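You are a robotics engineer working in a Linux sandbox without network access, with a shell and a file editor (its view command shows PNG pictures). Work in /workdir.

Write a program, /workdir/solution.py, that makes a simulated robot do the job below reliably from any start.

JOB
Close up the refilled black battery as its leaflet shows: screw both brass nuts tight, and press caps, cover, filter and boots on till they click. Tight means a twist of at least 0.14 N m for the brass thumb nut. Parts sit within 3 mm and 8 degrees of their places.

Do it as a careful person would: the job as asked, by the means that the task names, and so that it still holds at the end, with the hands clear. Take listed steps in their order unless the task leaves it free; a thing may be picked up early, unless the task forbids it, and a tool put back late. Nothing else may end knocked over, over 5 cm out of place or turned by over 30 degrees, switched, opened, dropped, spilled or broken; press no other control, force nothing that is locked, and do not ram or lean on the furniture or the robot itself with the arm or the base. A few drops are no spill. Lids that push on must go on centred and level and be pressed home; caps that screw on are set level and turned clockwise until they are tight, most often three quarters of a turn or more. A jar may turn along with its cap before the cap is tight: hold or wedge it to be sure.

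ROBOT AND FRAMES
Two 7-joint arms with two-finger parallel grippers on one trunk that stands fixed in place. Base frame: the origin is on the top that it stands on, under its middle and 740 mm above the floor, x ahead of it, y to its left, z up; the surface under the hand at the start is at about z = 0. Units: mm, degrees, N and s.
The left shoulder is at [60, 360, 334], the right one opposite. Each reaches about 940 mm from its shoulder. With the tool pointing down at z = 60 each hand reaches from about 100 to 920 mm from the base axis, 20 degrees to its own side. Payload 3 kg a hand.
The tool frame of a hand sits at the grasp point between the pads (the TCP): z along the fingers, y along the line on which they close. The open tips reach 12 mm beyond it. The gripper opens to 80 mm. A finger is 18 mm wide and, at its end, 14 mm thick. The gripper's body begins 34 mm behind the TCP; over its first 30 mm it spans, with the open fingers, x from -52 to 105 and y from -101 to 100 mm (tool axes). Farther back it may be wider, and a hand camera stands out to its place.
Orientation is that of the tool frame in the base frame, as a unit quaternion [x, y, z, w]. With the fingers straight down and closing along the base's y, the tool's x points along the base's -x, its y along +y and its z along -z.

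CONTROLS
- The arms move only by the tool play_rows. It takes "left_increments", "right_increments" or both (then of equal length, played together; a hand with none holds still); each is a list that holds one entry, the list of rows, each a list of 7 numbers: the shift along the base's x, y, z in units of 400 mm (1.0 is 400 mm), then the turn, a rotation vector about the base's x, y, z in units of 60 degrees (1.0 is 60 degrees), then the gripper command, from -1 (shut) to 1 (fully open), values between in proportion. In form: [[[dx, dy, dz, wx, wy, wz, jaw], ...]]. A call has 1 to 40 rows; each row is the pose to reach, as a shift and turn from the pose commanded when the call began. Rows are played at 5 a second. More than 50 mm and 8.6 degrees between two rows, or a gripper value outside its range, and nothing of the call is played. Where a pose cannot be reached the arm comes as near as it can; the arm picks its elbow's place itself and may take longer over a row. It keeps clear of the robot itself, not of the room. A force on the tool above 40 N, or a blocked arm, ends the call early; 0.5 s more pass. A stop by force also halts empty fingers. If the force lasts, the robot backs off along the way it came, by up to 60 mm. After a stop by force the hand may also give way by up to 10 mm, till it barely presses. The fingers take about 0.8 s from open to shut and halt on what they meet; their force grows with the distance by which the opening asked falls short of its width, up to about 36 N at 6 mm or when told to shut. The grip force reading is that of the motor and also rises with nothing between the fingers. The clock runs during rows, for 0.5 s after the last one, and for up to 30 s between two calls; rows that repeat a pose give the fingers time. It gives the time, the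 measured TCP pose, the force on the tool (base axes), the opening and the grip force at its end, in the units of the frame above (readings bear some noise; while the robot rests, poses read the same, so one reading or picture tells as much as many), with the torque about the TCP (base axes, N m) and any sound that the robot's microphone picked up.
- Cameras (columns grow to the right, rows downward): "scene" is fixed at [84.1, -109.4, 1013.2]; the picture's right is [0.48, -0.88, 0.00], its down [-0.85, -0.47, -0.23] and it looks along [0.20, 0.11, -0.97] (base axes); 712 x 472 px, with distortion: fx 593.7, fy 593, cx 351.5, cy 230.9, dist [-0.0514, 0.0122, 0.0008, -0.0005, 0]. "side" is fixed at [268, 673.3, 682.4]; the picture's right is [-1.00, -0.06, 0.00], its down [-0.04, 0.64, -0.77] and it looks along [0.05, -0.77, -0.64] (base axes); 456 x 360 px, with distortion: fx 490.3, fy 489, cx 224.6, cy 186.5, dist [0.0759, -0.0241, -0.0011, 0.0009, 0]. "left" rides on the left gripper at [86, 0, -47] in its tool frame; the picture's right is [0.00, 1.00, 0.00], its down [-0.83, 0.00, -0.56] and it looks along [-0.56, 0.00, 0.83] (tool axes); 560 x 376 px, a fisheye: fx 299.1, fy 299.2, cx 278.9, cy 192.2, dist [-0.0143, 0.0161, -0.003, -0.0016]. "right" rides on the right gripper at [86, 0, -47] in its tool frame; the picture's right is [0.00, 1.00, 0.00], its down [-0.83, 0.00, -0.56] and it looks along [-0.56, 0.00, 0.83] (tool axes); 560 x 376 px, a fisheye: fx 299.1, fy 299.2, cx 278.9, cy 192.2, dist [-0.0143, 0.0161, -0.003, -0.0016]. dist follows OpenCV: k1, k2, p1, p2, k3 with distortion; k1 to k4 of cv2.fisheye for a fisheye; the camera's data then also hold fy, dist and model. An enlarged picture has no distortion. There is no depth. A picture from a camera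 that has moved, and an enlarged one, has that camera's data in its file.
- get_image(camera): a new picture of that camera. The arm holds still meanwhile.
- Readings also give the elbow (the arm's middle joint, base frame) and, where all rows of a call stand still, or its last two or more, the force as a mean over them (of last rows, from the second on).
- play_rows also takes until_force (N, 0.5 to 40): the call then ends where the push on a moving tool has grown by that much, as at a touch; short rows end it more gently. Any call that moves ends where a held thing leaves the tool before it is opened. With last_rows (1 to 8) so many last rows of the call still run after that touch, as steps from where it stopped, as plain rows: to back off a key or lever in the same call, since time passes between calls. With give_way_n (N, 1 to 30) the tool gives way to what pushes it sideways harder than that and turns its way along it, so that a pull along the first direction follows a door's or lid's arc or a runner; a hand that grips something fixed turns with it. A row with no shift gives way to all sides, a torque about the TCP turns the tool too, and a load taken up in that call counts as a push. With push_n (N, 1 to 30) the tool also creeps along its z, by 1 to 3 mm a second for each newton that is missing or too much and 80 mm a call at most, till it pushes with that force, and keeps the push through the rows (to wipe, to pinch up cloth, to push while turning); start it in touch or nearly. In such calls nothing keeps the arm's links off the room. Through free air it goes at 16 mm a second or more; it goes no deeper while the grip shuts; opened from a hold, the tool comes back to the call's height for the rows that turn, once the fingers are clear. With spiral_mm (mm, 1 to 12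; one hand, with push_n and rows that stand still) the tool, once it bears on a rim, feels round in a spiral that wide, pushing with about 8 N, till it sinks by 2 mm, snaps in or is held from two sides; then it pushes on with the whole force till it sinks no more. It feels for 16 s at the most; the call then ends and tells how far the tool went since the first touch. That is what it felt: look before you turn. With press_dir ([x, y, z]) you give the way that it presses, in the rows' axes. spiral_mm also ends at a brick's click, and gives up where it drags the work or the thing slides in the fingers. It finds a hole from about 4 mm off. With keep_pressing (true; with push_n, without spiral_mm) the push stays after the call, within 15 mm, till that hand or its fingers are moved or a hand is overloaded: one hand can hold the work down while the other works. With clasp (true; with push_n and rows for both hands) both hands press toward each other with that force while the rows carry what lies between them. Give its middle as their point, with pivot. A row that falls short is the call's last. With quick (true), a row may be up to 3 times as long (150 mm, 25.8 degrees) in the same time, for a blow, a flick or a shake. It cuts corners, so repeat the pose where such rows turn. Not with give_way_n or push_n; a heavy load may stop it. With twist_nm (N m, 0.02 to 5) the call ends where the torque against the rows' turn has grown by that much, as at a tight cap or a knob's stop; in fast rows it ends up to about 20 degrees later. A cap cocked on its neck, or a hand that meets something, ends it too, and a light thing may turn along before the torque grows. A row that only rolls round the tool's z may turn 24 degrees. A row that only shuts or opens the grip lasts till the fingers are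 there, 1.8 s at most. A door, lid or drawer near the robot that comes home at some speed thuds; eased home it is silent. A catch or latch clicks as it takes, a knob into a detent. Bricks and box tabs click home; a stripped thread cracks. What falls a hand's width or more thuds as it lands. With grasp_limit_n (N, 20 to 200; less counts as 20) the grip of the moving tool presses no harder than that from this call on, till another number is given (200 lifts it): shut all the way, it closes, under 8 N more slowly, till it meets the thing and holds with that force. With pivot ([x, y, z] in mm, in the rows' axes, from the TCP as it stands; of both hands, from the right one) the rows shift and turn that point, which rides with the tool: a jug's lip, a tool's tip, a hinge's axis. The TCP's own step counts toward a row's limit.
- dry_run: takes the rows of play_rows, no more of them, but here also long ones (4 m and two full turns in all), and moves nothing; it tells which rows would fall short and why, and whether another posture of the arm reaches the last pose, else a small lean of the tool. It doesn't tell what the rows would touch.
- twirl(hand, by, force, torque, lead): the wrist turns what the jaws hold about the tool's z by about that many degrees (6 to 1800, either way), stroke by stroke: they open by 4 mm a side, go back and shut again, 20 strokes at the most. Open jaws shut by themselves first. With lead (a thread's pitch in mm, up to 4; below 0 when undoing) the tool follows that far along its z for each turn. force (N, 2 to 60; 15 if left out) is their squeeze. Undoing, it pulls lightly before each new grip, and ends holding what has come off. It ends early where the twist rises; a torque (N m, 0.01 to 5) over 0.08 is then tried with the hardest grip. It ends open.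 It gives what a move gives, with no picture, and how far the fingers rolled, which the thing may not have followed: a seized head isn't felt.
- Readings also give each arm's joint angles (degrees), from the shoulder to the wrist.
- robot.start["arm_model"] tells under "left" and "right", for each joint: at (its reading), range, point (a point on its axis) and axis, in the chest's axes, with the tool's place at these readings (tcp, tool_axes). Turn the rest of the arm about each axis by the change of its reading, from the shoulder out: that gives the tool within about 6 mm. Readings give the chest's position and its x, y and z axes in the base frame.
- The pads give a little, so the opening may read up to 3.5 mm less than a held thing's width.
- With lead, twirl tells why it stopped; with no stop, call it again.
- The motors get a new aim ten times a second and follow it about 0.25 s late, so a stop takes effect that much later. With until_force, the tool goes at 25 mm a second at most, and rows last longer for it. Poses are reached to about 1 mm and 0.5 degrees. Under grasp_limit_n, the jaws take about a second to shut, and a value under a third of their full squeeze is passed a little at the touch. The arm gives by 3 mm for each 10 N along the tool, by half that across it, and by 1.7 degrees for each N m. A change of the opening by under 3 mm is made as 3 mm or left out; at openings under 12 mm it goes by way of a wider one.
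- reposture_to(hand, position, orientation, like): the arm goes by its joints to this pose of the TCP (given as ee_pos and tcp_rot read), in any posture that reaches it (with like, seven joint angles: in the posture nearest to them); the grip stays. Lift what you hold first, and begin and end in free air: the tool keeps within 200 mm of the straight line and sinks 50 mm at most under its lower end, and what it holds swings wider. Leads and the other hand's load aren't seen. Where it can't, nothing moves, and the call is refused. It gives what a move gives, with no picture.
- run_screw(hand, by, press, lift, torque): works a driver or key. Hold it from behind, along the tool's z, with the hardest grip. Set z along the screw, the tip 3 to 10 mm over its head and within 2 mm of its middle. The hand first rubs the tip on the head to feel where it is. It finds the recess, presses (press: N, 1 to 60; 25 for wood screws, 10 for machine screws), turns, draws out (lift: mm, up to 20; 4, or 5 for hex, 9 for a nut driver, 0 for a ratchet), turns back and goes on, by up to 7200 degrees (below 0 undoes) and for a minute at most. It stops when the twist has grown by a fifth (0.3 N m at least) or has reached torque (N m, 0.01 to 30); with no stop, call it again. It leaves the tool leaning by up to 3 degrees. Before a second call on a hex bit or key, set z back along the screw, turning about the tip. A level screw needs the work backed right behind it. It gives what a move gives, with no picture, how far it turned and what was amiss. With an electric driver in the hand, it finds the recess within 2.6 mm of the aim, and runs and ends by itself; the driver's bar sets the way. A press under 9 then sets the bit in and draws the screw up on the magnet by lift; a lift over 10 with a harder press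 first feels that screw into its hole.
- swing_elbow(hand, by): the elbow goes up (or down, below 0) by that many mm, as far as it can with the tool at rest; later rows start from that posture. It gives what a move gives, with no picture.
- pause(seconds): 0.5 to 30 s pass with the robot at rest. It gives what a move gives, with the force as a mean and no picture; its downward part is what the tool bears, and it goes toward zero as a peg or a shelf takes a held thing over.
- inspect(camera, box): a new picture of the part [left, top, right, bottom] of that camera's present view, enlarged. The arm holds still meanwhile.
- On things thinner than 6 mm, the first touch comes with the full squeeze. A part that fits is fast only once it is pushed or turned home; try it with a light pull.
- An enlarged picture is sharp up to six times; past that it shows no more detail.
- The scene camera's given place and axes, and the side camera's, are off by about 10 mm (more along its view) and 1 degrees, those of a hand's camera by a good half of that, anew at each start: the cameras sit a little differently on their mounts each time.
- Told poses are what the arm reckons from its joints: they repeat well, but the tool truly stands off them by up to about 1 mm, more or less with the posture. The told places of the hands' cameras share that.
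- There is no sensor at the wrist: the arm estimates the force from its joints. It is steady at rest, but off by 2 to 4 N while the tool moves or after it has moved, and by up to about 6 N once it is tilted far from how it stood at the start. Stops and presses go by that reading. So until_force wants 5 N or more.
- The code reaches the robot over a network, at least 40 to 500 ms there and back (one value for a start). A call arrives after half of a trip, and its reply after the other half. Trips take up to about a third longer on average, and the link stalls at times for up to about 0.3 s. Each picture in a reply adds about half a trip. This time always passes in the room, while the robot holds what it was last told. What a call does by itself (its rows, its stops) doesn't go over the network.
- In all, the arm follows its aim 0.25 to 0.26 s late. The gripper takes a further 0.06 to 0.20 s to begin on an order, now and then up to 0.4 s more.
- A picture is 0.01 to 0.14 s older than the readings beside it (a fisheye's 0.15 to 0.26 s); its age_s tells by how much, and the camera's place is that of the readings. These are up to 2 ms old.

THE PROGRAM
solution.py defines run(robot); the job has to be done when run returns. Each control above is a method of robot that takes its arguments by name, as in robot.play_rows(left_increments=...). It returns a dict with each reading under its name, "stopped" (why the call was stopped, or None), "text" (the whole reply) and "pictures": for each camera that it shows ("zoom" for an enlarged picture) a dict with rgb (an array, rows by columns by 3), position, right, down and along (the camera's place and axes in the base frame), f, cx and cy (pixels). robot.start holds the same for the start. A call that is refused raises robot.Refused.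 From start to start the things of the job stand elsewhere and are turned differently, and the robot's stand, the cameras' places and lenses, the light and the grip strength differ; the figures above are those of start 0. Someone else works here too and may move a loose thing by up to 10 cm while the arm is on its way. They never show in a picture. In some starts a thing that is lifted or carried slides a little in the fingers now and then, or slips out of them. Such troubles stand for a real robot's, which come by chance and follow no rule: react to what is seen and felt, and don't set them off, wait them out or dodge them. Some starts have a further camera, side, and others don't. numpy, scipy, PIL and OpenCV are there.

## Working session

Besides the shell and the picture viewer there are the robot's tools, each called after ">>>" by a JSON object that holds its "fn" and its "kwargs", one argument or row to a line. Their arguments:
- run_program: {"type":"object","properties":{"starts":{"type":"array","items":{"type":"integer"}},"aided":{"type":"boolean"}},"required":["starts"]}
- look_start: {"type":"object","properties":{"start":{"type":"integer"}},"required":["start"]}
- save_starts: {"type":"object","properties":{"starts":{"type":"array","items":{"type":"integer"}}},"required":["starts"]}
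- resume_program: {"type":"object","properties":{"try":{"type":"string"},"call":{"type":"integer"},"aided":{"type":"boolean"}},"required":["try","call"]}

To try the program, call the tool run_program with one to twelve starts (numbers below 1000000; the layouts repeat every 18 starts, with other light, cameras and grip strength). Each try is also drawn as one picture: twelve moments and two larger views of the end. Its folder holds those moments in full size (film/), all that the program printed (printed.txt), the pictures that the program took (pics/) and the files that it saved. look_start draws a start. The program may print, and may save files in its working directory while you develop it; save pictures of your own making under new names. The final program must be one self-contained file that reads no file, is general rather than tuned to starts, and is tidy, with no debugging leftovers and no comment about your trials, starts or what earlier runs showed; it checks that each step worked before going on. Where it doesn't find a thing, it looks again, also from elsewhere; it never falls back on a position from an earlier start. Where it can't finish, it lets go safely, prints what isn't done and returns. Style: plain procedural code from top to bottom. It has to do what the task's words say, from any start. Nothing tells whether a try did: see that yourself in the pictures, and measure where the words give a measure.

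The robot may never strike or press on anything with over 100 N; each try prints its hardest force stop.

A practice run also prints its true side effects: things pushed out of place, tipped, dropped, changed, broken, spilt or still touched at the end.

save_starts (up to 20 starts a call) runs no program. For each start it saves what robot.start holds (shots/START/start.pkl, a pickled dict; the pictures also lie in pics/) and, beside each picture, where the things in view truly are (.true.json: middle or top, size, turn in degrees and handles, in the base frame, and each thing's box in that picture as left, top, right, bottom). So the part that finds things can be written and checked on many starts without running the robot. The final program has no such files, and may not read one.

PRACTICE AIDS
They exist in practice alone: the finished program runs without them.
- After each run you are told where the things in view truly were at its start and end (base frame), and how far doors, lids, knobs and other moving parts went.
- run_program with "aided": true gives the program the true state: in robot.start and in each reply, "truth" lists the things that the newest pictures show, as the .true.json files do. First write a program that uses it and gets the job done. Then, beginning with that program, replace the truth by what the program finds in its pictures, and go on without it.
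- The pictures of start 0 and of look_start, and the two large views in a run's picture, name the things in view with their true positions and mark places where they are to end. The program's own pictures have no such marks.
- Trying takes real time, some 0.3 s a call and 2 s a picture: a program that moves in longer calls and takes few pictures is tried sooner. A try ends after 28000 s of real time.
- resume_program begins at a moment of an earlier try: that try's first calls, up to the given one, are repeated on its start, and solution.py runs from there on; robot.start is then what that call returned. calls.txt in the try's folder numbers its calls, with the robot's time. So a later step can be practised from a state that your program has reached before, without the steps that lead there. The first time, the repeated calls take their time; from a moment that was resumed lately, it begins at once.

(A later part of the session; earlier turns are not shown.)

```bash
cd /workdir && cat src/25_parts.py src/30_room.py
```

```text
# ---------------------------------------------------------------- seeing loose parts on the bench

def against_bench(view):
    """The picture's tones, less those of the green mat."""
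    if "tones" not in view:
        tone = np.stack(tones(cv2.GaussianBlur(view["rgb"].astype(np.float32), (0, 0), 1.0)), -1)
        greenish = (tone[..., 1] > 0.04) & (tone[..., 1] < 0.2) & (np.abs(tone[..., 2]) < 0.4) & (tone[..., 0] > 3.9)
        mat = tone[greenish] if greenish.sum() > 200 else tone.reshape(-1, 3)
        mat = mat[mat[:, 0] >= np.percentile(mat[:, 0], 80) - 0.6]
        view["tones"] = tone - np.median(mat, 0)
    return view["tones"]


def disc(radius):
    return cv2.getStructuringElement(cv2.MORPH_ELLIPSE, (2 * round(radius) + 1,) * 2)


def large_patches(mask, pixels):
    _, labels, stats, _ = cv2.connectedComponentsWithStats(mask.astype(np.uint8), connectivity=4)
    return mask & (stats[:, cv2.CC_STAT_AREA] >= pixels)[labels]


def bench_mask(view):
    """The pixels that show the bare mat or its yellow lines."""
    if "bench" not in view:
        light, green, warm = np.moveaxis(against_bench(view), -1, 0)
        mat = (green > -0.036) & (green < 0.08) & (np.abs(warm) < 0.2) & (light > -0.62)
        yellow = (green > 0.1) & (warm > 0.45) & (light > -0.8)
        _, labels, stats, _ = cv2.connectedComponentsWithStats(yellow.astype(np.uint8))
        scale = view["f"] / view["eye"][2]
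        stripe = yellow & (np.hypot(stats[:, 2], stats[:, 3]) > 60 * scale)[labels]
        fringe = ndimage.binary_dilation(stripe, iterations=3) & (green > 0) & (light > -0.62)
        bores = cv2.morphologyEx(light, cv2.MORPH_BLACKHAT, disc(5 * scale)) > 0.35
        bores &= cv2.erode(cv2.morphologyEx(yellow.astype(np.uint8), cv2.MORPH_CLOSE, disc(5 * scale)), disc(4 * scale)) > 0
        nuts = cv2.dilate(bores.astype(np.uint8), disc(6 * scale)) > 0
        view["bench"] = large_patches(ndimage.binary_opening((mat | stripe | fringe) & ~nuts, iterations=2), 500)
    return view["bench"]


def cylinder_edges(view, foot, axis, radius, low, high, bevel=0.0):
    """What a camera sees of a cylinder: the rim that faces it, its flanks and the other rim's outline."""
    if (view["eye"] - foot) @ axis < (low + high) / 2:
        axis, low, high = -axis, -high, -low
    side = unit(np.cross(axis, view["eye"] - foot))
    front = np.cross(side, axis)
    graze = np.arccos(min(1.0, radius / max((view["eye"] - foot) @ front, 1e-6)))
    angle = np.linspace(-1, 1, 12) * max(graze, 1.0)
    cos, sin = np.cos(angle), np.sin(angle)
    near_arc = np.stack([radius * cos, radius * sin, 0 * cos, -sin, cos, 0 * cos], 1)
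    edges = [ring_edges(0, 0, high, radius - bevel, 24), placed(near_arc, low * UP, np.eye(3))]
    if bevel and unit(view["eye"] - foot) @ axis > 0.77:
        edges.append(placed(near_arc, (high - bevel) * UP, turn("z", 180)))
    edges += [line_edges((radius * cos[end], radius * sin[end], low), (radius * cos[end], radius * sin[end], high), 4)
              for end in (0, -1)]
    return placed(np.vstack(edges), foot, np.stack([front, side, axis], 1))


def part_edges(view, kind, foot, axis=UP):
    radius, height = ROUND[kind]
    facing = unit(view["eye"] - foot) @ axis
    edges = [cylinder_edges(view, foot, axis, radius, STEM.get(kind, (0, 0))[1], height, BEVEL[kind] * (facing > 0))]
    if (kind in BORE and abs(facing) > 0.3) or (kind in MOUTH and facing < -0.3):
        edges.append(cylinder_edges(view, foot, axis, {**BORE, **MOUTH}[kind], 0.0, height)[:24])
    if kind in STEM and facing < 0.2:
        edges.append(cylinder_edges(view, foot, axis, STEM[kind][0], 0.0, STEM[kind][1])[24 * (facing > 0):])
    return np.vstack(edges)


def resting(thing):
    """The foot and the axis of a round part that stands (lean 0), lies (90) or stands on its head (180)."""
    axis = turn("z", thing.get("heading", 0)) @ turn("y", -thing.get("lean", 0)) @ UP
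    middle = np.array([*thing["at"], thing.get("level", 0) + thing_block(thing)[2] / 2])
    return middle - ROUND[thing["kind"]][1] / 2 * axis, axis


def kinds_of_colour(tone):
    light, green, warm = tone
    if green < -0.25 and warm > 0.4:
        return ["red boot"]
    if warm > 0.45:
        return ["nut"]
    return ["cap", "black boot"] * bool(light < -0.25) + ["spacer"] * bool(light > -0.9) + ["filter"] * bool(light > -0.3)


def top_matches(view, kind, foot):
    """Whether the top face has this kind's colour, and a bore only if the kind has one."""
    radius, height = ROUND[kind]

    def tone(distance):
        return np.median(sample(against_bench(view), project(view, foot + ring_edges(0, 0, height, distance, 16)[:, :3])), 0)

    face, middle = tone(0.76 * radius), tone(1.3)
    pierced = abs(middle[0] - face[0]) > 0.16
    return kind in kinds_of_colour(face) and pierced == (kind in BORE)


def fit_along(view, edges, directions, spans):
    """Move an edge model along two directions, within the spans, onto the picture's edges: the shift and its score."""
    pixel = np.linalg.norm(view["eye"] - edges[:, :3].mean(0)) / view["f"]
    step = max(max(spans) / 12, pixel)
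    blur = max(1.0, 0.6 * step / pixel)
    shift = best_shift(view, edges, lattice(*(np.arange(-span, span + 0.01, step) for span in spans)) @ directions, blur)[0]
    last = np.clip(0.8 / pixel, 2.4, 6.0)
    rest, score = fit_edges(lambda v: [(view, edges + [*(shift + v @ directions), 0, 0, 0])], [0, 0], 5.0, (last + 1.5 * blur, last))
    return shift + rest @ directions, score


def fit_resting(view, thing, search):
    """The round part, moved to where the picture shows it, with the score of the fit."""
    shift, score = fit_along(view, part_edges(view, thing["kind"], *resting(thing)), np.eye(3)[:2], (search, search))
    thing = {**thing, "at": thing["at"] + shift[:2], "score": score}
    if thing.get("lean") == 90:
        edges = part_edges(view, thing["kind"], *resting(thing)) - [*thing["at"], 0, 0, 0, 0]
        values, score = fit_edges(lambda v: [(view, placed(edges, [*v[:2], 0], turn("z", v[2])))], [*thing["at"], 0], 10.0, (10, 7, 5))
        thing.update(at=values[:2], heading=thing["heading"] + values[2], score=score)
    return thing


def best_pose(view, poses, expected):
    """Of several ways in which a part may rest, the one with most edges found and fewest missed."""
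    def evidence(fit):
        foot, axis = resting(fit)
        return len(part_edges(view, fit["kind"], foot, axis)) * (2 * fit["score"] - 1) + 3 * axis @ expected

    return max((fit_resting(view, pose, 8.0) for pose in poses), key=evidence)


def blobs(view, mask):
    """The small patches of a mask in an enlarged picture: their middles and sides on the bench, and their tones."""
    mask = mask.astype(np.uint8)
    for outline in cv2.findContours(mask, cv2.RETR_LIST, cv2.CHAIN_APPROX_NONE)[0]:
        if len(outline) > 12 and inside(view, outline[:, 0], 3).all() and cv2.contourArea(outline, oriented=True) < 0:
            middle, sides, _ = cv2.minAreaRect(on_level(view, outline[:, 0], 7)[:, :2].astype(np.float32))
            if min(sides) > 3.5 and max(sides) < 55:
                filled = cv2.drawContours(np.zeros_like(mask), [outline], -1, 1, -1) > 0
                yield np.array(middle), sides, np.median(against_bench(view)[filled], 0)


def find_round_parts(view):
    """Upright parts, and small things of no known upright shape (kind None), in an enlarged picture."""
    found = []
    for middle, sides, tone in blobs(view, ndimage.binary_opening(~bench_mask(view), iterations=2)):
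        fits = []
        for kind, (radius, _) in ROUND.items():
            if (kind in BORE and min(sides) < 28) or (kind in kinds_of_colour(tone) and -5 < min(sides) - 2 * radius < 12):
                fit = fit_resting(view, {"kind": kind, "at": middle}, 9.0)
                if fit["score"] > 0.6 and top_matches(view, kind, resting(fit)[0]):
                    fits.append(fit)
        if fits:
            found.append(max(fits, key=lambda fit: fit["score"]))
        elif min(sides) > 6:
            found.append({"kind": None, "at": middle, "score": 0.0, "size": max(sides)})
    return found


def cover_edges(view, foot, rotation):
    """The cover's top edges, and the lower edges of the walls that face the camera."""
    length, width, height = COVER
    x, y, _ = (view["eye"] - foot) @ rotation
    facing = np.repeat([x < -length, y < -width, x > length, y > width], 14)
    return placed(np.vstack([box_edges(0.3 - length, length - 0.3, 0.3 - width, width - 0.3, height - 0.3, 14),
                             box_edges(-length, length, -width, width, 0.3, 14)[facing]]), foot, rotation)


def fit_cover(view, near, heading, level=0.0):
    foot = np.array([near[0], near[1], level])
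    edges = cover_edges(view, foot, turn("z", heading))
    span = np.arange(-6, 6.1, 1.0)
    shift = best_shift(view, edges, lattice(span, span, [0]), 2.0)[0]
    edges = edges - [*foot, 0, 0, 0]
    values, score = fit_edges(lambda v: [(view, placed(edges, [v[0], v[1], level], turn("z", v[2])))],
                              [*(foot + shift)[:2], 0], 5.0, (8, 5, 3, 2.5))
    return {"kind": "cover", "at": values[:2], "heading": heading + values[2], "score": score}


def find_cover(view):
    light, green, warm = np.moveaxis(against_bench(view), -1, 0)
    slate = ndimage.binary_opening((green < -0.05) & (warm < -0.03) & (light < 0.45), iterations=3)
    slate = cv2.morphologyEx(slate.astype(np.uint8), cv2.MORPH_OPEN, disc(15 * view["f"] / view["eye"][2]))
    found = []
    for outline in cv2.findContours(slate, cv2.RETR_EXTERNAL, cv2.CHAIN_APPROX_SIMPLE)[0]:
        middle, sides, angle = cv2.minAreaRect(on_level(view, outline[:, 0], COVER[2])[:, :2].astype(np.float32))
        if 38 < min(sides) < 54 and 138 < max(sides) < 158:
            cover = fit_cover(view, middle, angle + 90 * (sides[1] > sides[0]))
            around = placed(box_edges(-83, 83, -32, 32, 0, 10), [*cover["at"], 0], turn("z", cover["heading"]))
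            if cover["score"] > 0.6 and sample(bench_mask(view), project(view, around[:, :3])).mean() > 0.4:
                found.append(cover)
    return found


# ---------------------------------------------------------------- room for the hand
# A stance is the tool's x, y, z, its heading and its tilt about the line on which the fingers close.
# At heading 0 and tilt 0 the fingers point down and the camera is on the robot's side of them.

MAP_CORNER, MAP_CELLS, CELL = np.array([-240.0, -800.0]), (520, 860), 2.0
UNSEEN = 280.0  # the height taken for whatever was never seen to be free
MARGINS = {18: 0.0, 10: 1.0, 5: 3.0, 2: 9.0}  # clearance: what it costs to have no more than that

# The trunk and the arms' feet as upright blocks: x, y, half length, half width (0 if round), top.
MAST = (-30, 0, 20, 8, 600)
ROBOT = [(0, 0, 50, 0, 45), (-25, 0, 50, 24, 118), MAST] + [
    block for y in (360, -360) for block in ((55, y, 90, 0, 135), (-15, y, 75, 94, 70), (60, y, 76, 0, 600))]

# Points in the tool frame (the knuckle first), each with the distance that the robot keeps it from the arms' first axes.
BULK = np.array([(0, 0, -207, 152), (0, 0, -70, 152), (0, 70, -70, 132), (0, -70, -70, 132), (88, 0, -66, 121)], float)


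def attitude(stance):
    return turn("z", stance[3]) @ turn("y", 180 + stance[4])


def shoulder(hand):
    return np.array([60.0, 360.0 * HANDS[hand], 334.0])


def bearing(hand, place):
    return float(np.degrees(np.arctan2(place[1] - shoulder(hand)[1], place[0] - shoulder(hand)[0])))


def wrist_heading(hand, place, heading):
    """The same heading, counted in the turn that the last joint can reach."""
    middle = bearing(hand, place) - 45 * HANDS[hand]
    return middle + wrap(heading - middle)


def wrist(hand, stance):
    axis = attitude(stance)[:, 2]
    knuckle = stance[:3] - 207 * axis
    inward = shoulder(hand) + 300 * UP - knuckle
    return knuckle + 88 * unit(inward - (inward @ axis) * axis)


def strain(hand, stance):
    """How awkward a stance is for the arm: about 0 if easy, over 25 if out of reach."""
    points = BULK[:, :3] @ attitude(stance).T + stance[:3]
    gap = np.min(np.hypot(points[:, 0] - shoulder("left")[0], np.abs(points[:, 1]) - shoulder("left")[1]) - BULK[:, 3])
    near, far = apart(points[0], shoulder(hand)), np.linalg.norm(wrist(hand, stance) - shoulder(hand))
    twist = abs(stance[3] - bearing(hand, stance) + 45 * HANDS[hand])
    toward_mast = max(0, apart(stance, MAST) - apart(points[0], MAST)) * (apart(points[0], MAST) < 200)
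    return (np.interp(near, (235, 262, 360), (30, 6, 0)) + np.interp(far, (620, 700, 725), (0, 6, 30))
            + np.interp(gap, (-25, -2, 0, 25), (30, 8, 3, 0)) + twist / 150 + max(0, twist - 125) / 8 + min(toward_mast / 15, 6))


def box_points(xs, ys, zs, step=6.0):
    points = lattice(*(np.linspace(low, high, int(np.ceil((high - low) / step)) + 1) for low, high in (xs, ys, zs)))
    return points[np.any((points == points.min(0)) | (points == points.max(0)), 1)]


def body_points():
    """Points on the gripper's body, its camera and the last link, in the tool frame."""
    camera = box_points((-13, 13), (-22, 22), (-13, 13)) @ turn("y", -34).T + [88, 0, -66]
    strut = box_points((-32, 32), (-6, 6), (-6, 6)) @ turn("y", -20).T + [55, 0, -83]
    link = [ring_edges(0, 0, z, 46, 28)[:, :3] for z in range(-290, -100, 12)]
    return np.vstack([box_points((-24, 26), (-102, 102), (-106, -34), 7), box_points((-52, -28), (-18, 18), (-84, -45)),
                      box_points((-32, 32), (-102, 102), (-152, -106), 12), camera, strut, *link])


BODY = body_points()
WRIST = 72 * unit(box_points((-1, 1), (-1, 1), (-1, 1), 0.4))


def finger_points(opening):
    one = np.vstack([box_points((-9, 9), (0, 14.3), (-6, TIP), 3.6), box_points((-11, 11), (8, 27), (-34, -16))])
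    one = one + [0, opening / 2, 0]
    return np.vstack([one, one * [1, -1, 1]])


def hand_points(hand, stance, fingers):
    return np.vstack([np.vstack([fingers, BODY]) @ attitude(stance).T + stance[:3], WRIST + wrist(hand, stance)])


def map_cells(points):
    return (np.asarray(points, float)[..., 1::-1] - MAP_CORNER[::-1]) / CELL


def footprint(at, heading, length, width):
    """The map's cells under a block, or under a disc if its width is 0."""
    outline = (np.array([(-1, -1, 0), (1, -1, 0), (1, 1, 0), (-1, 1, 0)]) * [length, width, 0] if width
               else ring_edges(0, 0, 0, length, 16)[:, :3])
    cells = map_cells(outline @ turn("z", heading).T + [at[0], at[1], 0])
    return cv2.fillConvexPoly(np.zeros(MAP_CELLS, np.uint8), np.rint(16 * cells).astype(np.int32), 1, shift=4) > 0


def thing_block(thing):
    """Half length, half width (0 if round) and height of a thing as it rests."""
    if thing["kind"] == "cover":
        return COVER
    radius, height = ROUND.get(thing["kind"]) or (thing["size"] / 2, min(thing["size"], 30))
    return (height / 2, radius, 2 * radius) if thing.get("lean") == 90 else (radius, 0, height)


def plain_bench(view):
    """The bench's pixels, without the mottled things that merely have its colour."""
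    light, green, warm = np.moveaxis(against_bench(view), -1, 0)
    grain = np.abs(light - cv2.GaussianBlur(light, (0, 0), 2.5))
    smooth = grain < max(0.028, 5 * np.median(grain))
    lines = ndimage.binary_dilation((green > 0.07) & (warm > 0.3), iterations=4)
    plain = large_patches(cv2.erode((bench_mask(view) & (smooth | lines)).astype(np.uint8), disc(6)) > 0, 600)
    if view.get("model") == "fisheye":
        plain &= light > -0.42
    return (cv2.dilate(plain.astype(np.uint8), disc(9)) > 0) & ndimage.binary_erosion(bench_mask(view))


def carve(job, view):
    """Space through which the bench is seen in two pictures is free."""
    bench = plain_bench(view)
    kept = []
    for points in np.array_split(job["unseen"], 1 + len(job["unseen"]) // 50000):
        pixels = project(view, points[:, :3])
        points[:, 3] += inside(view, pixels) & sample(bench, pixels)
        kept.append(points[points[:, 3] < 2])
    job["unseen"], job["fixed"] = np.vstack(kept), None
    pixels = project(view, job["ground"])
    light, green, warm = sample(against_bench(view), pixels).T
    job["paper"] += np.where((light > -0.35) & (green < -0.036) & (np.abs(warm) < 0.25), 1, -0.5) * inside(view, pixels)


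def run_sums(values, mask):
    """For each cell, the sum of the values along x for as long as the mask has lasted."""
    total = np.cumsum(values, 0)
    return total - np.maximum.accumulate(total * ~mask, 0)


def fixed_heights(job):
    """The height of what stands on the bench, from the space not seen to be free."""
    if job["fixed"] is None:
        solid = np.zeros((MAP_CELLS[0] // 2, MAP_CELLS[1] // 2, int(UNSEEN / 10) + 1), bool)
        solid[tuple(((job["unseen"][:, :3] - [*MAP_CORNER, 0]) // [2 * CELL, 2 * CELL, 10]).astype(int).T)] = True
        heights = 10.0 * np.argmin(solid, 2)
        heights *= large_patches(heights > 0, 12)
        # The leaflets, wide sheets at the back of the bench, lean away from the robot.
        taken = ndimage.binary_closing(heights > 0, np.ones((5, 1)), border_value=1)
        depth, rest = (2 * CELL * run_sums(taken[::way], taken[::way])[::way] for way in (1, -1))
        front = (depth + rest > 130) & (depth < 70) & ~np.logical_and.accumulate(taken, 0)
        paper = ndimage.uniform_filter(np.sign(job["paper"].reshape(heights.shape)) * front, (35, 50))
        leaflet = run_sums(front & (ndimage.maximum_filter(paper, (1, 50)) > 0.08), taken) > 0
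        heights = np.where(leaflet, np.minimum(UNSEEN, 2.0 * depth), ndimage.maximum_filter(heights * ~leaflet, 3))
        job["fixed"] = np.kron(heights, np.ones((2, 2))).astype(np.float32)
    return job["fixed"]


def height_map(job, without=()):
    """Heights of everything on the bench except the given things."""
    heights = fixed_heights(job).copy()
    pose = job["battery"]
    blocks = [(thing["at"], thing.get("heading", 0), *thing_block(thing), not any(thing is other for other in without))
              for thing in job["things"]]
    blocks += [((x, y), 0, *size, True) for x, y, *size in ROBOT]
    if pose is not None:
        job["explained"] |= footprint(pose, pose[3], 96, 66)
        blocks += [(on_battery(pose, (x, y, 0)), pose[3], *size, True) for x, y, *size in battery_blocks(job["fitted"])]
    for thing in job["things"]:
        length, width, _ = thing_block(thing)
        job["explained"] |= footprint(thing["at"], thing.get("heading", 0), length + 13, width and width + 13) & bool(thing["kind"])
    heights[job["explained"]] = 0
    for at, heading, length, width, top, counted in blocks:
        if counted:
            heights = np.maximum(heights, footprint(at, heading, length - 0.5, width and width - 0.5) * np.float32(top))
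    return heights


def padded(heights, margin):
    grown = cv2.dilate(heights, disc(margin / CELL))
    return grown + (grown > 0) * np.float32(margin / 2)


def padded_maps(heights):
    return {margin: padded(heights, margin) for margin in MARGINS}


def overlap(heights, points):
    """How far the points would have to rise to be clear."""
    return float(np.max(sample(heights, map_cells(points)) - points[:, 2]))


def in_sight(heights, stance, point):
    """Whether nothing stands between the hand's camera and a point."""
    return overlap(heights, np.linspace(point, stance[:3] + attitude(stance) @ (CAMERA + 8 * UP), 30)[5:]) <= 0


def crowding(maps, hand, stance, fingers):
    """The cost of the hand's clearance in a stance; infinite if it has none."""
    points = hand_points(hand, stance, fingers)
    if points[len(fingers):, 2].min() < 2.5:
        return np.inf
    return next((cost for margin, cost in MARGINS.items() if overlap(maps[margin], points) <= 0), np.inf)
```

```bash
cd /workdir && cat src/40_move.py src/50_look.py
```

```text
# ---------------------------------------------------------------- moving

def command(job, control, **arguments):
    reply = getattr(job["robot"], control)(**arguments)
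    job["now"].update(reply)
    for line in reply["text"].splitlines():
        if line.startswith("heard:"):
            job["clicks"] += line.count("snap") + line.count("click") - line.count("pop")
    if "hand" in arguments:
        job["aim"][arguments["hand"]] = tool_pose(job, arguments["hand"])[0]
    return reply


def tool_pose(job, hand):
    return np.array(job["now"][hand + "_ee_pos"], float), Rotation.from_quat(job["now"][hand + "_tcp_rot"]).as_matrix()


def stance_of(job, hand):
    position, rotation = tool_pose(job, hand)
    heading = np.degrees(np.arctan2(-rotation[0, 1], rotation[1, 1]))
    by_joint = bearing(hand, position) + HANDS[hand] * job["now"][hand + "_joint angles"][6]
    tilt = np.degrees(np.arctan2(rotation[2, 0], -rotation[2, 2]))
    return np.array([*position, by_joint + wrap(heading - by_joint), tilt])


def raised(stance, by):
    return stance + [0, 0, by, 0, 0]


def at_level(stance, z):
    return raised(stance, z - stance[2])


def rows_for(job, hand, stances):
    position, rotation = job["aim"][hand], tool_pose(job, hand)[1]
    rows, before = [], np.zeros(3)
    for stance in stances:
        vector = Rotation.from_matrix(attitude(stance) @ rotation.T).as_rotvec(degrees=True)
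        before = min((vector + laps * 360 * unit(vector) for laps in (0, -1, 1)), key=lambda v: np.linalg.norm(v - before))
        rows.append([*((stance[:3] - position) / 400).tolist(), *(before / 60).tolist(), job["jaw"][hand] / 40 - 1])
    return rows


def play(job, hand, rows, **options):
    """Play rows, and keep track of the commanded position, from which the next rows count."""
    reply = command(job, "play_rows", **{hand + "_increments": [rows]}, **options)
    aim = job["aim"][hand] + 400 * np.array(rows[-1][:3])
    off = tool_pose(job, hand)[0] - aim
    job["aim"][hand] = aim + np.where(np.abs(off) < 1.2, 0.2 * any(rows[-1][:3]) * off, off)
    return reply


def stand(job, hand, rows, **options):
    return play(job, hand, [[0.0] * 6 + [job["jaw"][hand] / 40 - 1]] * rows, **options)


def set_jaw(job, hand, opening, **options):
    job["jaw"][hand] = float(opening)
    stand(job, hand, 2, **options)
    return job["now"][hand + "_grip_width"]


def check_hold(job, hand):
    empty = job["now"][hand + "_grip_width"] < 3 or job["now"][hand + "_grip_force"] < 0.4
    if empty and job["held"] and job["held"]["hand"] == hand:
        kind, job["held"] = job["held"]["kind"], None
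        job["lost near"] = tool_pose(job, hand)[0][:2]
        raise Setback(f"the {kind} slipped out of the fingers")


def spaced(job, hand, stances, step):
    """The way from the hand's stance through the given ones, in steps that a row can take."""
    fine = [np.r_[job["aim"][hand], stance_of(job, hand)[3:]]]
    for stance in stances:
        change = stance - fine[-1]
        count = int(np.ceil(max(np.linalg.norm(change[:3]) / step, np.linalg.norm(change[3:]) / 7.6, 1e-6)))
        fine += list(np.linspace(fine[-1], stance, count + 1)[1:])
    return fine[1:]


def follow(job, hand, stances, step=42.0, **options):
    """Move through the stances. Gives True if a touch that was asked for ended the move."""
    fine = spaced(job, hand, stances + 2 * stances[-1:], step)
    while fine:
        here = stance_of(job, hand)
        if np.linalg.norm((fine[0] - here)[:3]) > 49 or np.linalg.norm(wrap((fine[0] - here)[3:])) > 8.4:
            raise Setback("the arm fell short on its way")
        some = list(itertools.takewhile(lambda stance: np.linalg.norm((stance - fine[0])[3:]) < 160, fine[:40]))
        fine = fine[len(some) - 1:] if len(some) < len(fine) else []
        stopped = play(job, hand, rows_for(job, hand, some), **options)["stopped"]
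        check_hold(job, hand)
        if stopped and "left the tool" in stopped:  # said of soft parts that are still held
            passed = 1 + np.argmin(np.linalg.norm(some - stance_of(job, hand), axis=1))
            fine = spaced(job, hand, some[passed:] + fine, 1.1 * step)
        elif stopped and "until_force" in options:
            return True
        elif stopped:
            raise Setback(stopped)
    if np.linalg.norm(stance_of(job, hand)[:3] - stances[-1][:3]) > 12:
        raise Setback("the arm fell short of its aim")
    return False


def in_reach(job, hand, stances):
    fine = spaced(job, hand, stances, 42.0)
    rows = rows_for(job, hand, fine[::-1 - len(fine) // 40][::-1])
    try:
        return "every row is in reach" in command(job, "dry_run", **{hand + "_increments": [rows]})["text"]
    except job["robot"].Refused:
        return False


def route(hand, start, end, heights, load, lowest):
    """Stances that lead round the shoulder, with the hand and its load above the heights."""
    share = np.linspace(0, 1, 25)[:, None]
    path = start + (end - start) * share
    ends = np.array([(np.radians(bearing(hand, stance)), apart(stance, shoulder(hand))) for stance in (start, end)])
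    angle, radius = (ends[0] + (ends[1] - ends[0]) * share).T
    if min(apart(stance, shoulder(hand)) for stance in path) < min(340, radius.min() - 5):
        path[:, :2] = shoulder(hand)[:2] + radius[:, None] * np.stack([np.cos(angle), np.sin(angle)], 1)
    levels = ndimage.maximum_filter1d([stance[2] + overlap(heights, hand_points(hand, stance, load)) for stance in path], 9)
    path[:, 2] = np.maximum(levels + 8, np.maximum(path[:, 2], lowest) if lowest else min(start[2], end[2]))
    return list(path[::4]) + [end]


def load_points(kind):
    """The fingers with a part of this kind in them, or else from shut to open."""
    if not kind:
        return np.vstack([finger_points(opening) for opening in (0, 40, 80)])
    length, width, depth = (115, 23, 20) if kind == "cover" else (15, 14, 30)
    return np.vstack([finger_points(2 * width), box_points((-length, length), (-width, width), (0, depth), 12)])


def way_to(job, hand, stance):
    """An empty hand travels high, and a part is carried no higher than need be."""
    heights, here, kind = height_map(job), stance_of(job, hand), job["held"] and job["held"]["kind"]
    return route(hand, here, stance, padded(heights * (heights <= UNSEEN), 20), load_points(kind),
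                 0 if kind or apart(here, stance) < 20 else 148)


def rise(job, hand, level):
    """Go straight up to a level, or as near to it as is in reach."""
    here = stance_of(job, hand)
    for z in np.arange(level, here[2], -20):
        if in_reach(job, hand, [at_level(here, z)]):
            follow(job, hand, [at_level(here, z)])
            break


def take_posture(job, hand, position, joints):
    """Lead the hand out into free air on its own side, and bring the arm into a known posture if there is a way to it."""
    side, here = HANDS[hand], stance_of(job, hand)
    exits = ([440, 400 * side, 400, 15 * side, 0], [360, 0, 380, here[3], 0], [360, 0, 380, *here[3:]], at_level(here, 300))
    for stance in exits if hand in job["out"] else ():
        way = way_to(job, hand, np.array(stance, float))
        if in_reach(job, hand, way):
            follow(job, hand, way)
            break
    stance = np.array([position[0], side * position[1], position[2], 15 * side, 0], float)
    try:
        command(job, "reposture_to", hand=hand, position=stance[:3].tolist(), like=joints,
                orientation=Rotation.from_matrix(attitude(stance)).as_quat().tolist())
    except job["robot"].Refused:
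        follow(job, hand, way_to(job, hand, stance))


def park(job, hand):
    """Take an arm up and away, with the narrow side of its shoulder toward the other arm."""
    take_posture(job, hand, (506, 480, 706), [-95, 0, 80, 60, 0, 120, 0])
    job["out"].discard(hand)


def limber(job, hand):
    """Bring an arm into an easy posture for work."""
    take_posture(job, hand, (440, 400, 400), [-6, -32, 0, 140, 0, 72, 9])
    job["out"].add(hand)


def take_turn(job, hand):
    """Only one arm works over the bench at a time."""
    for other in job["out"] - {hand}:
        park(job, other)
    if hand not in job["out"]:
        limber(job, hand)


def go_first_reachable(job, options, tries=24):
    """Of options (cost, hand, stances, ...), take the cheapest whose stances are in reach, and go to its first."""
    options = sorted((option for option in options if np.isfinite(option[0])), key=lambda option: option[0])[:400]
    failed, limbered = [], set(HANDS) - job["out"]

    def doubt(option):
        likeness = [np.linalg.norm((option[2][-1] - other[2][-1]) / [60, 60, 60, 30, 15])
                    for other in failed + job["doubted"] if other[1] == option[1]]
        return option[0] + 3 * (option[1] not in job["out"]) + 5 * np.sum(np.exp(-np.square(likeness)))

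    while options and len(failed) < tries:
        option = options.pop(int(np.argmin([doubt(option) for option in options])))
        _, hand, stances, *_ = option
        take_turn(job, hand)
        way = way_to(job, hand, stances[0])
        if in_reach(job, hand, way + stances[1:]):
            job["chosen"] = [option]
            follow(job, hand, way, 30.0 if job["held"] else 42.0)
            return option
        failed.append(option)
        if hand not in limbered and (len(failed) > 5 or not options):
            limber(job, hand)
            limbered.add(hand)
            options, failed = options + failed, []
    return None


# ---------------------------------------------------------------- looking

def look(job, hand, box=None):
    """A picture from a hand's camera: all of its view, or the given box enlarged."""
    if box is None:
        picture = command(job, "get_image", camera=hand)["pictures"][hand]
    else:
        picture = command(job, "inspect", camera=hand, box=[int(value) for value in box])["pictures"]["zoom"]
    return mounted(picture, job["mount"].get(hand, np.zeros(6)))


def look_at(job, hand, point, radius):
    """An enlarged picture of what lies within a radius of a point."""
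    lens = from_tool(mounted(job["lens"][hand], job["mount"].get(hand, np.zeros(6))))
    position, rotation = tool_pose(job, hand)
    local = (np.asarray(point, float) - position) @ rotation
    size = np.array(lens["rgb"].shape[1::-1])
    half = min(lens["f"] * np.arctan2(radius, np.linalg.norm(local - lens["eye"])), 0.42 * size[1])
    middle = np.clip(project(lens, local), half, size - half)
    return look(job, hand, [*(middle - half), *(middle + half)])


def calibrate(job, hand):
    """Learn how the hand's camera sits on its mount."""
    set_jaw(job, hand, 80)
    position, rotation = tool_pose(job, hand)
    close_ups = [look_at(job, hand, position + rotation @ (4, 48 * side, 0), 28) for side in (-1, 1)]
    mount, score = fit_mount(look(job, hand), close_ups)
    if score > 0.7:
        job["mount"][hand] = mount


def note_battery(job, view):
    """Update the battery's pose if this picture shows it."""
    known = [job["battery"]] if job["battery"] is not None else []
    for guess in itertools.chain(known, battery_guesses(view)):
        edges = open_battery_edges(view, guess, job["fitted"])
        pixels = project(view, on_battery(guess, edges[:, :3]))
        edges = edges[inside(view, pixels, 8) & ~sample(hand_shadow(job, view), pixels)]
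        if len(edges) >= 50:
            pose, score = fit_battery(view, guess, edges)
            if score > 0.55 and abs(pose[2]) < 8:
                job["battery"] = pose
                return True
    return False


def hand_shadow(job, view):
    """The pixels that the fingers and what they hold may hide."""
    shadow = np.zeros(view["rgb"].shape[:2], np.uint8)
    if job["held"]:
        length, width, height = thing_block(job["held"])
        width = width or length
        part = box_points((-length - 3, length + 3), (-width - 1, width + 1), (-height, 1), 200) + job["held"]["foot"]
        for points in (part, finger_points(2 * width + 3)):
            cv2.fillConvexPoly(shadow, cv2.convexHull(project(from_tool(view), points).astype(np.int32)), 1)
    return shadow > 0


def still_needed(job, kind):
    return sum(step[0] == kind for step in STEPS if step not in job["fitted"])


def missing_kinds(job, things):
    return [kind for kind in ROUND if sum(thing["kind"] == kind for thing in things) < still_needed(job, kind)]


def examine(job, hand, found, kinds):
    """Take a close look at a thing that has newly come to rest: which of these kinds is it, and how does it lie?"""
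    poses = [{"kind": kind, "at": found["at"], "lean": lean, "heading": heading}
             for kind in kinds for lean in (0, 90, 180)[:2 if kind == "spacer" else 3]
             for heading in (range(0, 360, 10) if lean == 90 else [0])]
    if not poses:
        return found
    view = look_at(job, hand, [*found["at"], 8], 45)
    before = [thing for thing in job["things"] if thing["kind"] in ROUND and apart(thing["at"], found["at"]) < 25]
    best = best_pose(view, poses, resting(before[0])[1] if before else UP)
    around = project(view, ring_edges(*best["at"], 6, ROUND[best["kind"]][0] + ROUND[best["kind"]][1] / 2, 24)[:, :3])
    free = sample(bench_mask(view), around).mean()
    return best if best["score"] > 0.5 and best["score"] + free / 2 > 0.95 else found


def find_strays(job, view):
    """Small things that touch larger ones in the picture: what is left of the patches when all known things are taken out."""
    heights, (rows, columns) = padded(height_map(job), 3), np.nonzero(~bench_mask(view))
    mask = ~bench_mask(view)
    for z in range(0, 130, 5):
        mask[rows, columns] &= sample(heights, map_cells(on_level(view, np.stack([columns, rows], 1), z))) <= z
    mask = cv2.morphologyEx(mask.astype(np.uint8), cv2.MORPH_OPEN, disc(2.5 * view["f"] / view["eye"][2]))
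    return [{"kind": None, "at": middle} for middle, _, _ in blobs(view, mask)]


def note_things(job, hand, view):
    """Update the list of loose things from a picture taken from above."""
    def gone(thing):
        pixels = project(view, ring_edges(*thing["at"], 6, 4.5, 8)[:, :3])
        return inside(view, pixels, 8).all() and sample(bench_mask(view), pixels).mean() > 0.7

    things = [thing for thing in job["things"] if not gone(thing)]
    for found in find_round_parts(view) + find_cover(view):
        same = [thing for thing in things if apart(thing["at"], found["at"]) < 12 or thing["kind"] == found["kind"] == "cover"]
        others = [thing for thing in things if not any(thing is other for other in same)]
        if job["middle"] is not None and found["kind"] != "cover":
            if any(thing["score"] > 0 and (thing["kind"] == found["kind"] or thing.get("lean"))
                   and apart(thing["at"], found["at"]) < 5 for thing in same):
                continue
            others = [thing for thing in others if thing["score"] > 0 or apart(thing["at"], found["at"]) > 25]
            found = examine(job, hand, found, missing_kinds(job, others) or {found["kind"]} - {None})
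        found["score"] -= 0.3 * apart(found["at"], view["eye"]) / view["eye"][2]
        if all(thing["round"] < job["round"] or thing["score"] < found["score"] for thing in same):
            things = others + [{**found, "round": job["round"]}]
    job["things"] = things
    for stray in find_strays(job, view) if job["middle"] is not None and missing_kinds(job, things) else ():
        found = examine(job, hand, stray, missing_kinds(job, things))
        if found["kind"] and all(apart(thing["at"], found["at"]) > 10 for thing in things):
            things.append({**found, "round": job["round"]})


def look_down(job, place, height=480.0, hands=tuple(HANDS), towards=None):
    """Look at the bench from above a place, straight down or towards another, and note what is there."""
    options = []
    for hand, swing, tilt in itertools.product(hands, (0, -40, 40, -80, 80), (34, 15, 50, 65)):
        stance = np.array([0, 0, 0, 0.6 * bearing(hand, place) + swing, tilt], float)
        stance[:3] = [place[0], place[1], 0] - attitude(stance) @ (CAMERA + turn("y", -CAMERA_LEAN) @ (0, 0, height))
        stance[:3] = min(stance[0], 520), np.clip(stance[1], -560, 680), max(stance[2], UNSEEN + 50)
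        options.append((strain(hand, stance) + abs(tilt - 34) / 6 + abs(swing) / 40, hand, [stance]))
    chosen = go_first_reachable(job, options, 8)
    if chosen:
        hand = chosen[1]
        if hand not in job["mount"]:
            calibrate(job, hand)
        if job["jaw"][hand] < 80 and not job["held"]:
            set_jaw(job, hand, 80)
        if hand in job["mount"]:
            view = look_at(job, hand, [*(place if towards is None else towards)[:2], 0], 0.4 * height)
            carve(job, look(job, hand))
            carve(job, view)
            note_battery(job, view)
            note_things(job, hand, view)


def look_again(job, place):
    job["round"] += 1
    look_down(job, place, 420)


def study(job, thing):
    """Look at a thing's surroundings from all sides, to learn how much room there is. Gives False if that was done before."""
    if any(apart(place, thing["at"]) < 60 for place in job["studied"]):
        return False
    job["studied"].append(thing["at"])
    for offset in ((-210, 0), (-110, 0), (0, -130), (0, 0), (0, 130), (110, 0)):
        look_down(job, thing["at"] + offset, 400, towards=thing["at"])
    return True


def survey(job):
    """Look over the whole work place, each hand on its own side."""
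    job["round"] += 1
    for hand in sorted(HANDS, key=lambda hand: hand not in job["out"]):
        for x, y in ((280, 290), (440, 300), (440, 70), (270, 60), (110, -150)):
            look_down(job, (x, y * HANDS[hand]), hands=[hand])


def loose(job, kind):
    """The parts of a kind that lie among this job's things, not at a neighbouring work place."""
    middle = job["middle"]
    near = [thing for thing in job["things"] if thing["kind"] == kind and apart(thing["at"], middle) < 470]
    return sorted(near, key=lambda thing: apart(thing["at"], middle))[:still_needed(job, kind)]


def search(job, found):
    """Look from one place after another until found() holds: near the last trouble, then everywhere."""
    job["round"] += 1
    places = lattice((110, 280, 440), (-480, -300, -100, 100, 300, 520))
    start = job["middle"] if job["lost near"] is None else job["lost near"]
    for place in [start] + sorted(places, key=lambda place: apart(place, start)):
        if found():
            break
        if apart(place, job["middle"]) < 520:
            look_down(job, place)
    return found()
```

```bash
cd /workdir && cat src/60_pick.py
```

```text
# ---------------------------------------------------------------- picking up and putting down

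# How far above a part's foot the finger tips take it.
TIP_LEVEL = {"cap": 2.8, "filter": 10.0, "spacer": 2.0, "nut": 2.5, "black boot": 14.0, "red boot": 14.0, "cover": 6.0}
SOFT_GRIP = {"cap": 12.3, "black boot": 22.0, "red boot": 22.0}  # openings that leave rubber parts round
TILTS = (0, 10, -10, 20, -18, -26, 30, 40, 48, 54)
TIPPING = (-26, 50)  # a fallen part is taken at the first tilt and let go at the second


def open_width(kind):
    return 2 * (COVER[1] if kind == "cover" else ROUND[kind][0]) + 9


def below_tcp(tilt):
    """How far the finger tips' lowest corner is below the TCP."""
    return TIP * np.cos(np.radians(tilt)) + 8 * abs(np.sin(np.radians(tilt)))


def lowest_level(tilt):
    """The level of the TCP at which the hand's body nearly touches the bench."""
    return 3.0 - np.min(BODY @ attitude([0, 0, 0, 0, tilt])[2])


def grip_stance(hand, thing, at, heading, tilt):
    """The stance in which the pads close on a thing at this place. A lying part is taken toward its top."""
    kind, lean = thing["kind"], thing.get("lean", 0)
    z = (TIP_LEVEL[kind] if lean == 0 else min(TIP_LEVEL[kind] / 2, 4) + 0.7) + below_tcp(tilt)
    ahead = np.interp(abs(tilt), (0, 25, 48, 54), (0, 1.0, 3.0, 4.5)) * np.sign(tilt)
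    if lean == 90 and tips_up(thing, heading, tilt):
        ahead = ROUND[kind][1] / 2 - TIP_LEVEL[kind] - 9.0
    x, y, _ = [at[0], at[1], 0] + turn("z", heading) @ (ahead, 0, 0)
    return np.array([x, y, max(z + thing.get("level", 0), lowest_level(tilt)), wrist_heading(hand, at, heading), tilt])


def upright_tilt(thing, heading, tilt):
    """The tilt of the hand at which a thing gripped like this would be upright."""
    lean = thing.get("lean", 0)
    return tilt + (-lean if lean == 90 and abs(wrap(heading - thing["heading"])) > 90 else lean)


def by_its_ends(thing, heading):
    return thing.get("lean") == 90 and abs(wrap(heading - thing["heading"], 180)) > 45


def tips_up(thing, heading, tilt):
    """Whether a fallen part, gripped like this, comes a quarter turn nearer to upright as the hand tilts over."""
    return tilt == TIPPING[0] and upright_tilt(thing, heading, tilt) > TIPPING[1] and not by_its_ends(thing, heading)


def grip_options(thing, maps, hands, tilts):
    """Ways to take a thing: cost, hand, the stances above it and at it, and the thing."""
    fingers = finger_points(open_width(thing["kind"]))
    if thing["kind"] == "cover":
        along = turn("z", thing["heading"])[:2, 0]
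        holds = [(thing["at"] + shift * along, thing["heading"] + half, abs(shift) / 8)
                 for shift in range(-36, 37, 9) for half in (0, 180)]
    elif thing.get("lean") == 90:
        holds = [(thing["at"], thing["heading"] + quarter + skew, abs(skew) / 3)
                 for quarter in (0, 90, 180, 270) for skew in (0, -10, 10, -20, 20)]
    else:
        holds = [(thing["at"], heading, 0) for heading in range(0, 360, 6)]
    options = []
    for hand, tilt, (at, heading, cost) in itertools.product(hands, tilts, holds):
        stance = grip_stance(hand, thing, at, heading, tilt)
        cost += strain(hand, stance) + abs(tilt) / 8
        if cost < 30:
            cost += crowding(maps, hand, stance, fingers) - 15 * tips_up(thing, heading, tilt)
            options.append((cost, hand, [raised(stance, 70), stance], thing))
    return [option for option in options if np.isfinite(option[0])]


def forget(job, thing):
    job["things"] = [other for other in job["things"] if other is not thing]


def sight(job, hand, thing):
    """A thing's place, measured afresh from close by. One that has been disturbed may lie end for end."""
    kind, middle = thing["kind"], [*thing["at"], thing.get("level", 0) + thing_block(thing)[2] / 2]
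    if kind == "cover":
        seen = fit_cover(look_at(job, hand, middle, 110), thing["at"], thing["heading"])
    else:
        poses = [thing]
        if "lean" in thing and kind != "spacer":
            poses.append({**thing, "lean": 180 - thing["lean"], "heading": thing["heading"] + 180})
        seen = best_pose(look_at(job, hand, middle, 42), poses, resting(thing)[1])
    if seen["score"] < 0.5:
        forget(job, thing)
        job["lost near"] = thing["at"]
        raise Setback(f"the {kind} is no longer where it was seen")
    if kind != "cover" and resting(seen)[1] @ resting(thing)[1] < 0:
        thing.update(seen)
        raise Setback(f"the {kind} lies the other way round")
    return seen


def lower(job, hand, stance):
    """Go down to a stance, ready to stop at a touch; the last bit takes out what the arm is off by."""
    for aim, step in ((raised(stance, 9), 5.0), (stance, 3.0)):
        if follow(job, hand, [aim], step, until_force=9) and stance_of(job, hand)[2] > stance[2] + 2.5:
            job["lost near"] = stance[:2]
            raise Setback("the hand met something on its way down")


def measure_hold(job):
    """See that the part is upright in the fingers, and how far it has slid in them."""
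    held = job["held"]
    hand, kind = held["hand"], held["kind"]
    length, width, height = thing_block(held)
    position, rotation = tool_pose(job, hand)
    upright = attitude([0, 0, 0, 0, held["tilt"]]).T
    view = from_tool(look_at(job, hand, position + rotation @ held["foot"] + height / 2 * UP, length + 17))
    if kind == "cover":
        edges = cover_edges(view, held["foot"], upright)
    else:
        edges = part_edges(view, kind, held["foot"], upright[:, 2])
        if kind in SOFT_GRIP:
            edges[:, [1, 4]] *= min(1, (job["now"][hand + "_grip_width"] + 0.3) / (2 * length))
    shift, score = max((fit_along(view, edges, upright.T[1:], (1.0, span)) for span in (1.0, 3.5, 7.0)),
                       key=lambda fit: fit[1] - 0.03 * np.linalg.norm(fit[0]))
    if score < 0.4:
        raise Setback(f"the {kind} sits askew in the fingers")
    held["foot"] = held["foot"] + shift * [1, 0, 1]


def pick_up(job, option):
    """From the stance above a thing: look, go down, grip it and lift it."""
    _, hand, (above, stance, *_), thing = option
    kind, before, heading = thing["kind"], thing["at"], thing.get("heading", 0)
    set_jaw(job, hand, 80 if kind == "cover" else open_width(kind))
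    heights = padded(height_map(job, [thing]), 5)
    if in_sight(heights, above, [*before, thing.get("level", 0) + 4]):
        thing.update(sight(job, hand, thing))
    turned = thing.get("heading", 0) - heading
    stance = np.array([*(thing["at"] + turn("z", turned)[:2, :2] @ (stance[:2] - before)), *(stance[2:] + [0, turned, 0])])
    job["jaw"][hand] = open_width(kind)
    lower(job, hand, stance)
    visible = kind != "cover" and stance[4] >= 0 and in_sight(heights, stance, [*thing["at"], 4])
    if visible and apart(sight(job, hand, thing)["at"], thing["at"]) > 4:
        job["lost near"] = thing["at"]
        raise Setback(f"the {kind} has moved")
    position, rotation = tool_pose(job, hand)
    width = set_jaw(job, hand, 0 if by_its_ends(thing, stance[3]) else SOFT_GRIP.get(kind, 0))
    forget(job, thing)
    if not 3 < width < open_width(kind) - 5 or job["now"][hand + "_grip_force"] < 0.4:
        set_jaw(job, hand, open_width(kind))
        job["lost near"] = thing["at"]
        raise Setback(f"the fingers did not close on the {kind}")
    foot = [*thing["at"], 0] if kind == "cover" else resting(thing)[0]
    job["held"] = {"hand": hand, "kind": kind, "foot": (foot - position) @ rotation * [1, 0, 1],
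                   "tilt": upright_tilt(thing, *stance[3:]), "release": TIPPING[1] if tips_up(thing, *stance[3:]) else stance[4],
                   "across": by_its_ends(thing, stance[3])}
    follow(job, hand, [raised(stance, 12), raised(stance, 40)], 15.0)


def holding_stance(held, foot, heading):
    """The stance for letting go of the held part with its foot at a point."""
    stance = np.array([0, 0, 0, heading, held["release"]], float)
    stance[:3] = foot - attitude(stance) @ held["foot"]
    return stance


def let_go(job, opening=None):
    held, job["held"] = job["held"], None
    set_jaw(job, held["hand"], opening or open_width(held["kind"]), grasp_limit_n=200)


def free_spots(job, hand, heights, keep_clear):
    """Spots on the bench with room around them, near the hand and within easy reach, each with its cost."""
    spots = lattice(range(160, 461, 15), job["middle"][1] + np.arange(-270, 271, 15))
    free, roomy = (sample(ndimage.distance_transform_edt(heights <= low) * CELL, map_cells(spots)) for low in (0, 35))
    here, takers = stance_of(job, hand), fitters(job)
    costs = [apart(spot, here) / 100 + max(0, 55 - gap) / 4 + max(0, 120 - room) / 12
             + min(strain(other, np.array([*spot, 20, bearing(other, spot), 0])) for other in takers)
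             + strain(hand, np.array([*spot, 20, bearing(hand, spot), 0])) / 2
             + (max(0, 160 - apart(spot, keep_clear)) / 5 if keep_clear is not None else 0)
             if gap > 28 else np.inf for spot, gap, room in zip(spots, free, roomy)]
    return [(spots[index], costs[index]) for index in np.argsort(costs)[:80:2]]


def put_down(job, keep_clear=None):
    """Leave the held part on a free spot, from which it can be taken straight from above or tipped up further."""
    held = job["held"]
    hand, kind, lean = held["hand"], held["kind"], held["tilt"] - held["release"]
    length, width, height = thing_block(held)
    level = length * abs(np.sin(np.radians(lean))) + max(0, -height * np.cos(np.radians(lean)))
    heights = height_map(job)
    maps, fingers, here = padded_maps(heights), finger_points(open_width(kind)), stance_of(job, hand)
    options = []
    for (spot, cost), heading in itertools.product(free_spots(job, hand, heights, keep_clear), range(0, 360, 15)):
        stance = holding_stance(held, [*spot, level], wrist_heading(hand, spot, heading))
        stance[2] = max(stance[2], below_tcp(stance[4]) + 1.5, lowest_level(stance[4]))
        thing = {"kind": kind, "at": spot, "lean": abs(90 * round(lean / 90)), "score": 0.0,
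                 "heading": heading + 180 * (lean < -45) + 90 * held["across"], "round": job["round"]}
        cost += strain(hand, stance) + 2 * crowding(maps, hand, stance, fingers) + abs(stance[3] - here[3]) / 90
        if np.isfinite(cost) and not maps[5][footprint(spot, heading, length, width)].any():
            if thing["lean"] == 90:
                cost += min((option[0] for option in grip_options(thing, maps, HANDS, TIPPING[:1])), default=30)
            options.append((cost, hand, [raised(stance, 35), stance], thing))
    chosen = go_first_reachable(job, options, 40)
    if not chosen:
        raise Setback(f"there is no free spot for the {kind}")
    _, _, (above, stance), thing = chosen
    follow(job, hand, [raised(stance, 8)], 5.0, until_force=8)
    follow(job, hand, [stance], 0.8, until_force=6)
    let_go(job)
    stand(job, hand, 8)
    job["things"].append(thing)
    rise(job, hand, above[2] + 45)
    look_again(job, thing["at"])


def fitters(job):
    """The hands that can work on the battery with ease, or else the better one."""
    def worst(hand):
        corners = on_battery(job["battery"], lattice((-60, 60), (-19, 30), [105]))
        return max(strain(hand, np.array([*corner, bearing(hand, corner), 0])) for corner in corners)

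    return [hand for hand in HANDS if worst(hand) < 3] or [min(HANDS, key=worst)]


def slide_cover(job, cover):
    """Slide the cover, with the finger tips on its top, to where the hand has room to grip it."""
    heights = height_map(job, [cover])
    maps, fingers = padded_maps(heights), finger_points(40)
    outline = box_points((-COVER[0], COVER[0]), (-COVER[1], COVER[1]), (0.5, 1))
    moves = lattice(range(-160, 161, 20), range(-200, 201, 20), (0, -25, 25, -50, 50))
    options = []
    for move in sorted(moves, key=np.linalg.norm)[1:]:
        path = [*cover["at"], cover["heading"]] + move * np.linspace(0, 1, 12)[:, None]
        if any(overlap(maps[5], outline @ turn("z", heading).T + [x, y, 0]) > 0 for x, y, heading in path[:0:-1]):
            continue
        grips = grip_options({"kind": "cover", "at": path[-1, :2], "heading": path[-1, 2]}, maps, fitters(job), [0])
        for hand, quarter in itertools.product(HANDS, (-90, 90)) if grips else ():
            first = wrist_heading(hand, cover["at"], cover["heading"] + quarter)
            stances = [np.array([x, y, COVER[2] + TIP, first + heading - cover["heading"], 0]) for x, y, heading in path]
            cost = max(crowding(maps, hand, stance, fingers) + strain(hand, stance) for stance in stances)
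            cost += np.linalg.norm(move) / 40 + 2 * min(grip[0] for grip in grips)
            if np.isfinite(cost):
                options.append((cost, hand, [raised(stances[0], 70), stances[0], stances[-1]]))
        if len(options) > 60:
            break
    chosen = go_first_reachable(job, options)
    if not chosen:
        return False
    _, hand, (above, start, end) = chosen
    set_jaw(job, hand, 40)
    lower(job, hand, raised(start, 4))
    follow(job, hand, [raised(start, -4)], 0.5, until_force=5)
    levels = stance_of(job, hand)[2] - np.linspace(0.5, 3, 6)
    follow(job, hand, [at_level(start, level) for level in levels] + [at_level(end, levels[-1])], 8.0)
    rise(job, hand, above[2])
    look_again(job, end)
    return True


def ways_to_take(job, things, hands=tuple(HANDS), tilts=TILTS, limit=np.inf):
    return [option for thing in things for option in grip_options(thing, padded_maps(height_map(job, [thing])), hands, tilts)
            if option[0] < limit]


def move_part(job, options, keep_clear=None):
    """Take a part in one of the given ways and leave it on a better spot. Gives False if none is in reach."""
    chosen = go_first_reachable(job, options, 40)
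    if chosen:
        pick_up(job, chosen)
        put_down(job, keep_clear)
    return bool(chosen)


def move_neighbour(job, thing):
    neighbours = [other for other in job["things"] if other is not thing and other["kind"] and apart(other["at"], thing["at"]) < 150]
    options = [(cost + apart(other["at"], thing["at"]) / 8, hand, stances, other)
               for cost, hand, stances, other in ways_to_take(job, neighbours)]
    return move_part(job, options, thing["at"])


def fetch(job, kind, hands, tilt):
    """End up holding a part upright, in one of the hands at this tilt. Fallen parts and those in tight spots are moved first."""
    for _ in range(9):
        things = search(job, lambda: loose(job, kind))
        if not things:
            raise Setback(f"no {kind} is to be seen")
        upright = [thing for thing in things if not thing.get("lean")]
        chosen = go_first_reachable(job, ways_to_take(job, upright, hands, [tilt], 14))
        if chosen:
            return pick_up(job, chosen)
        if not (move_part(job, ways_to_take(job, things, limit=11)) or study(job, things[0])
                or (kind == "cover" and slide_cover(job, things[0]))
                or move_part(job, ways_to_take(job, things)) or move_neighbour(job, things[0])):
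            forget(job, things[0])
            break
    raise Setback(f"no hand can get at the {kind}")
```

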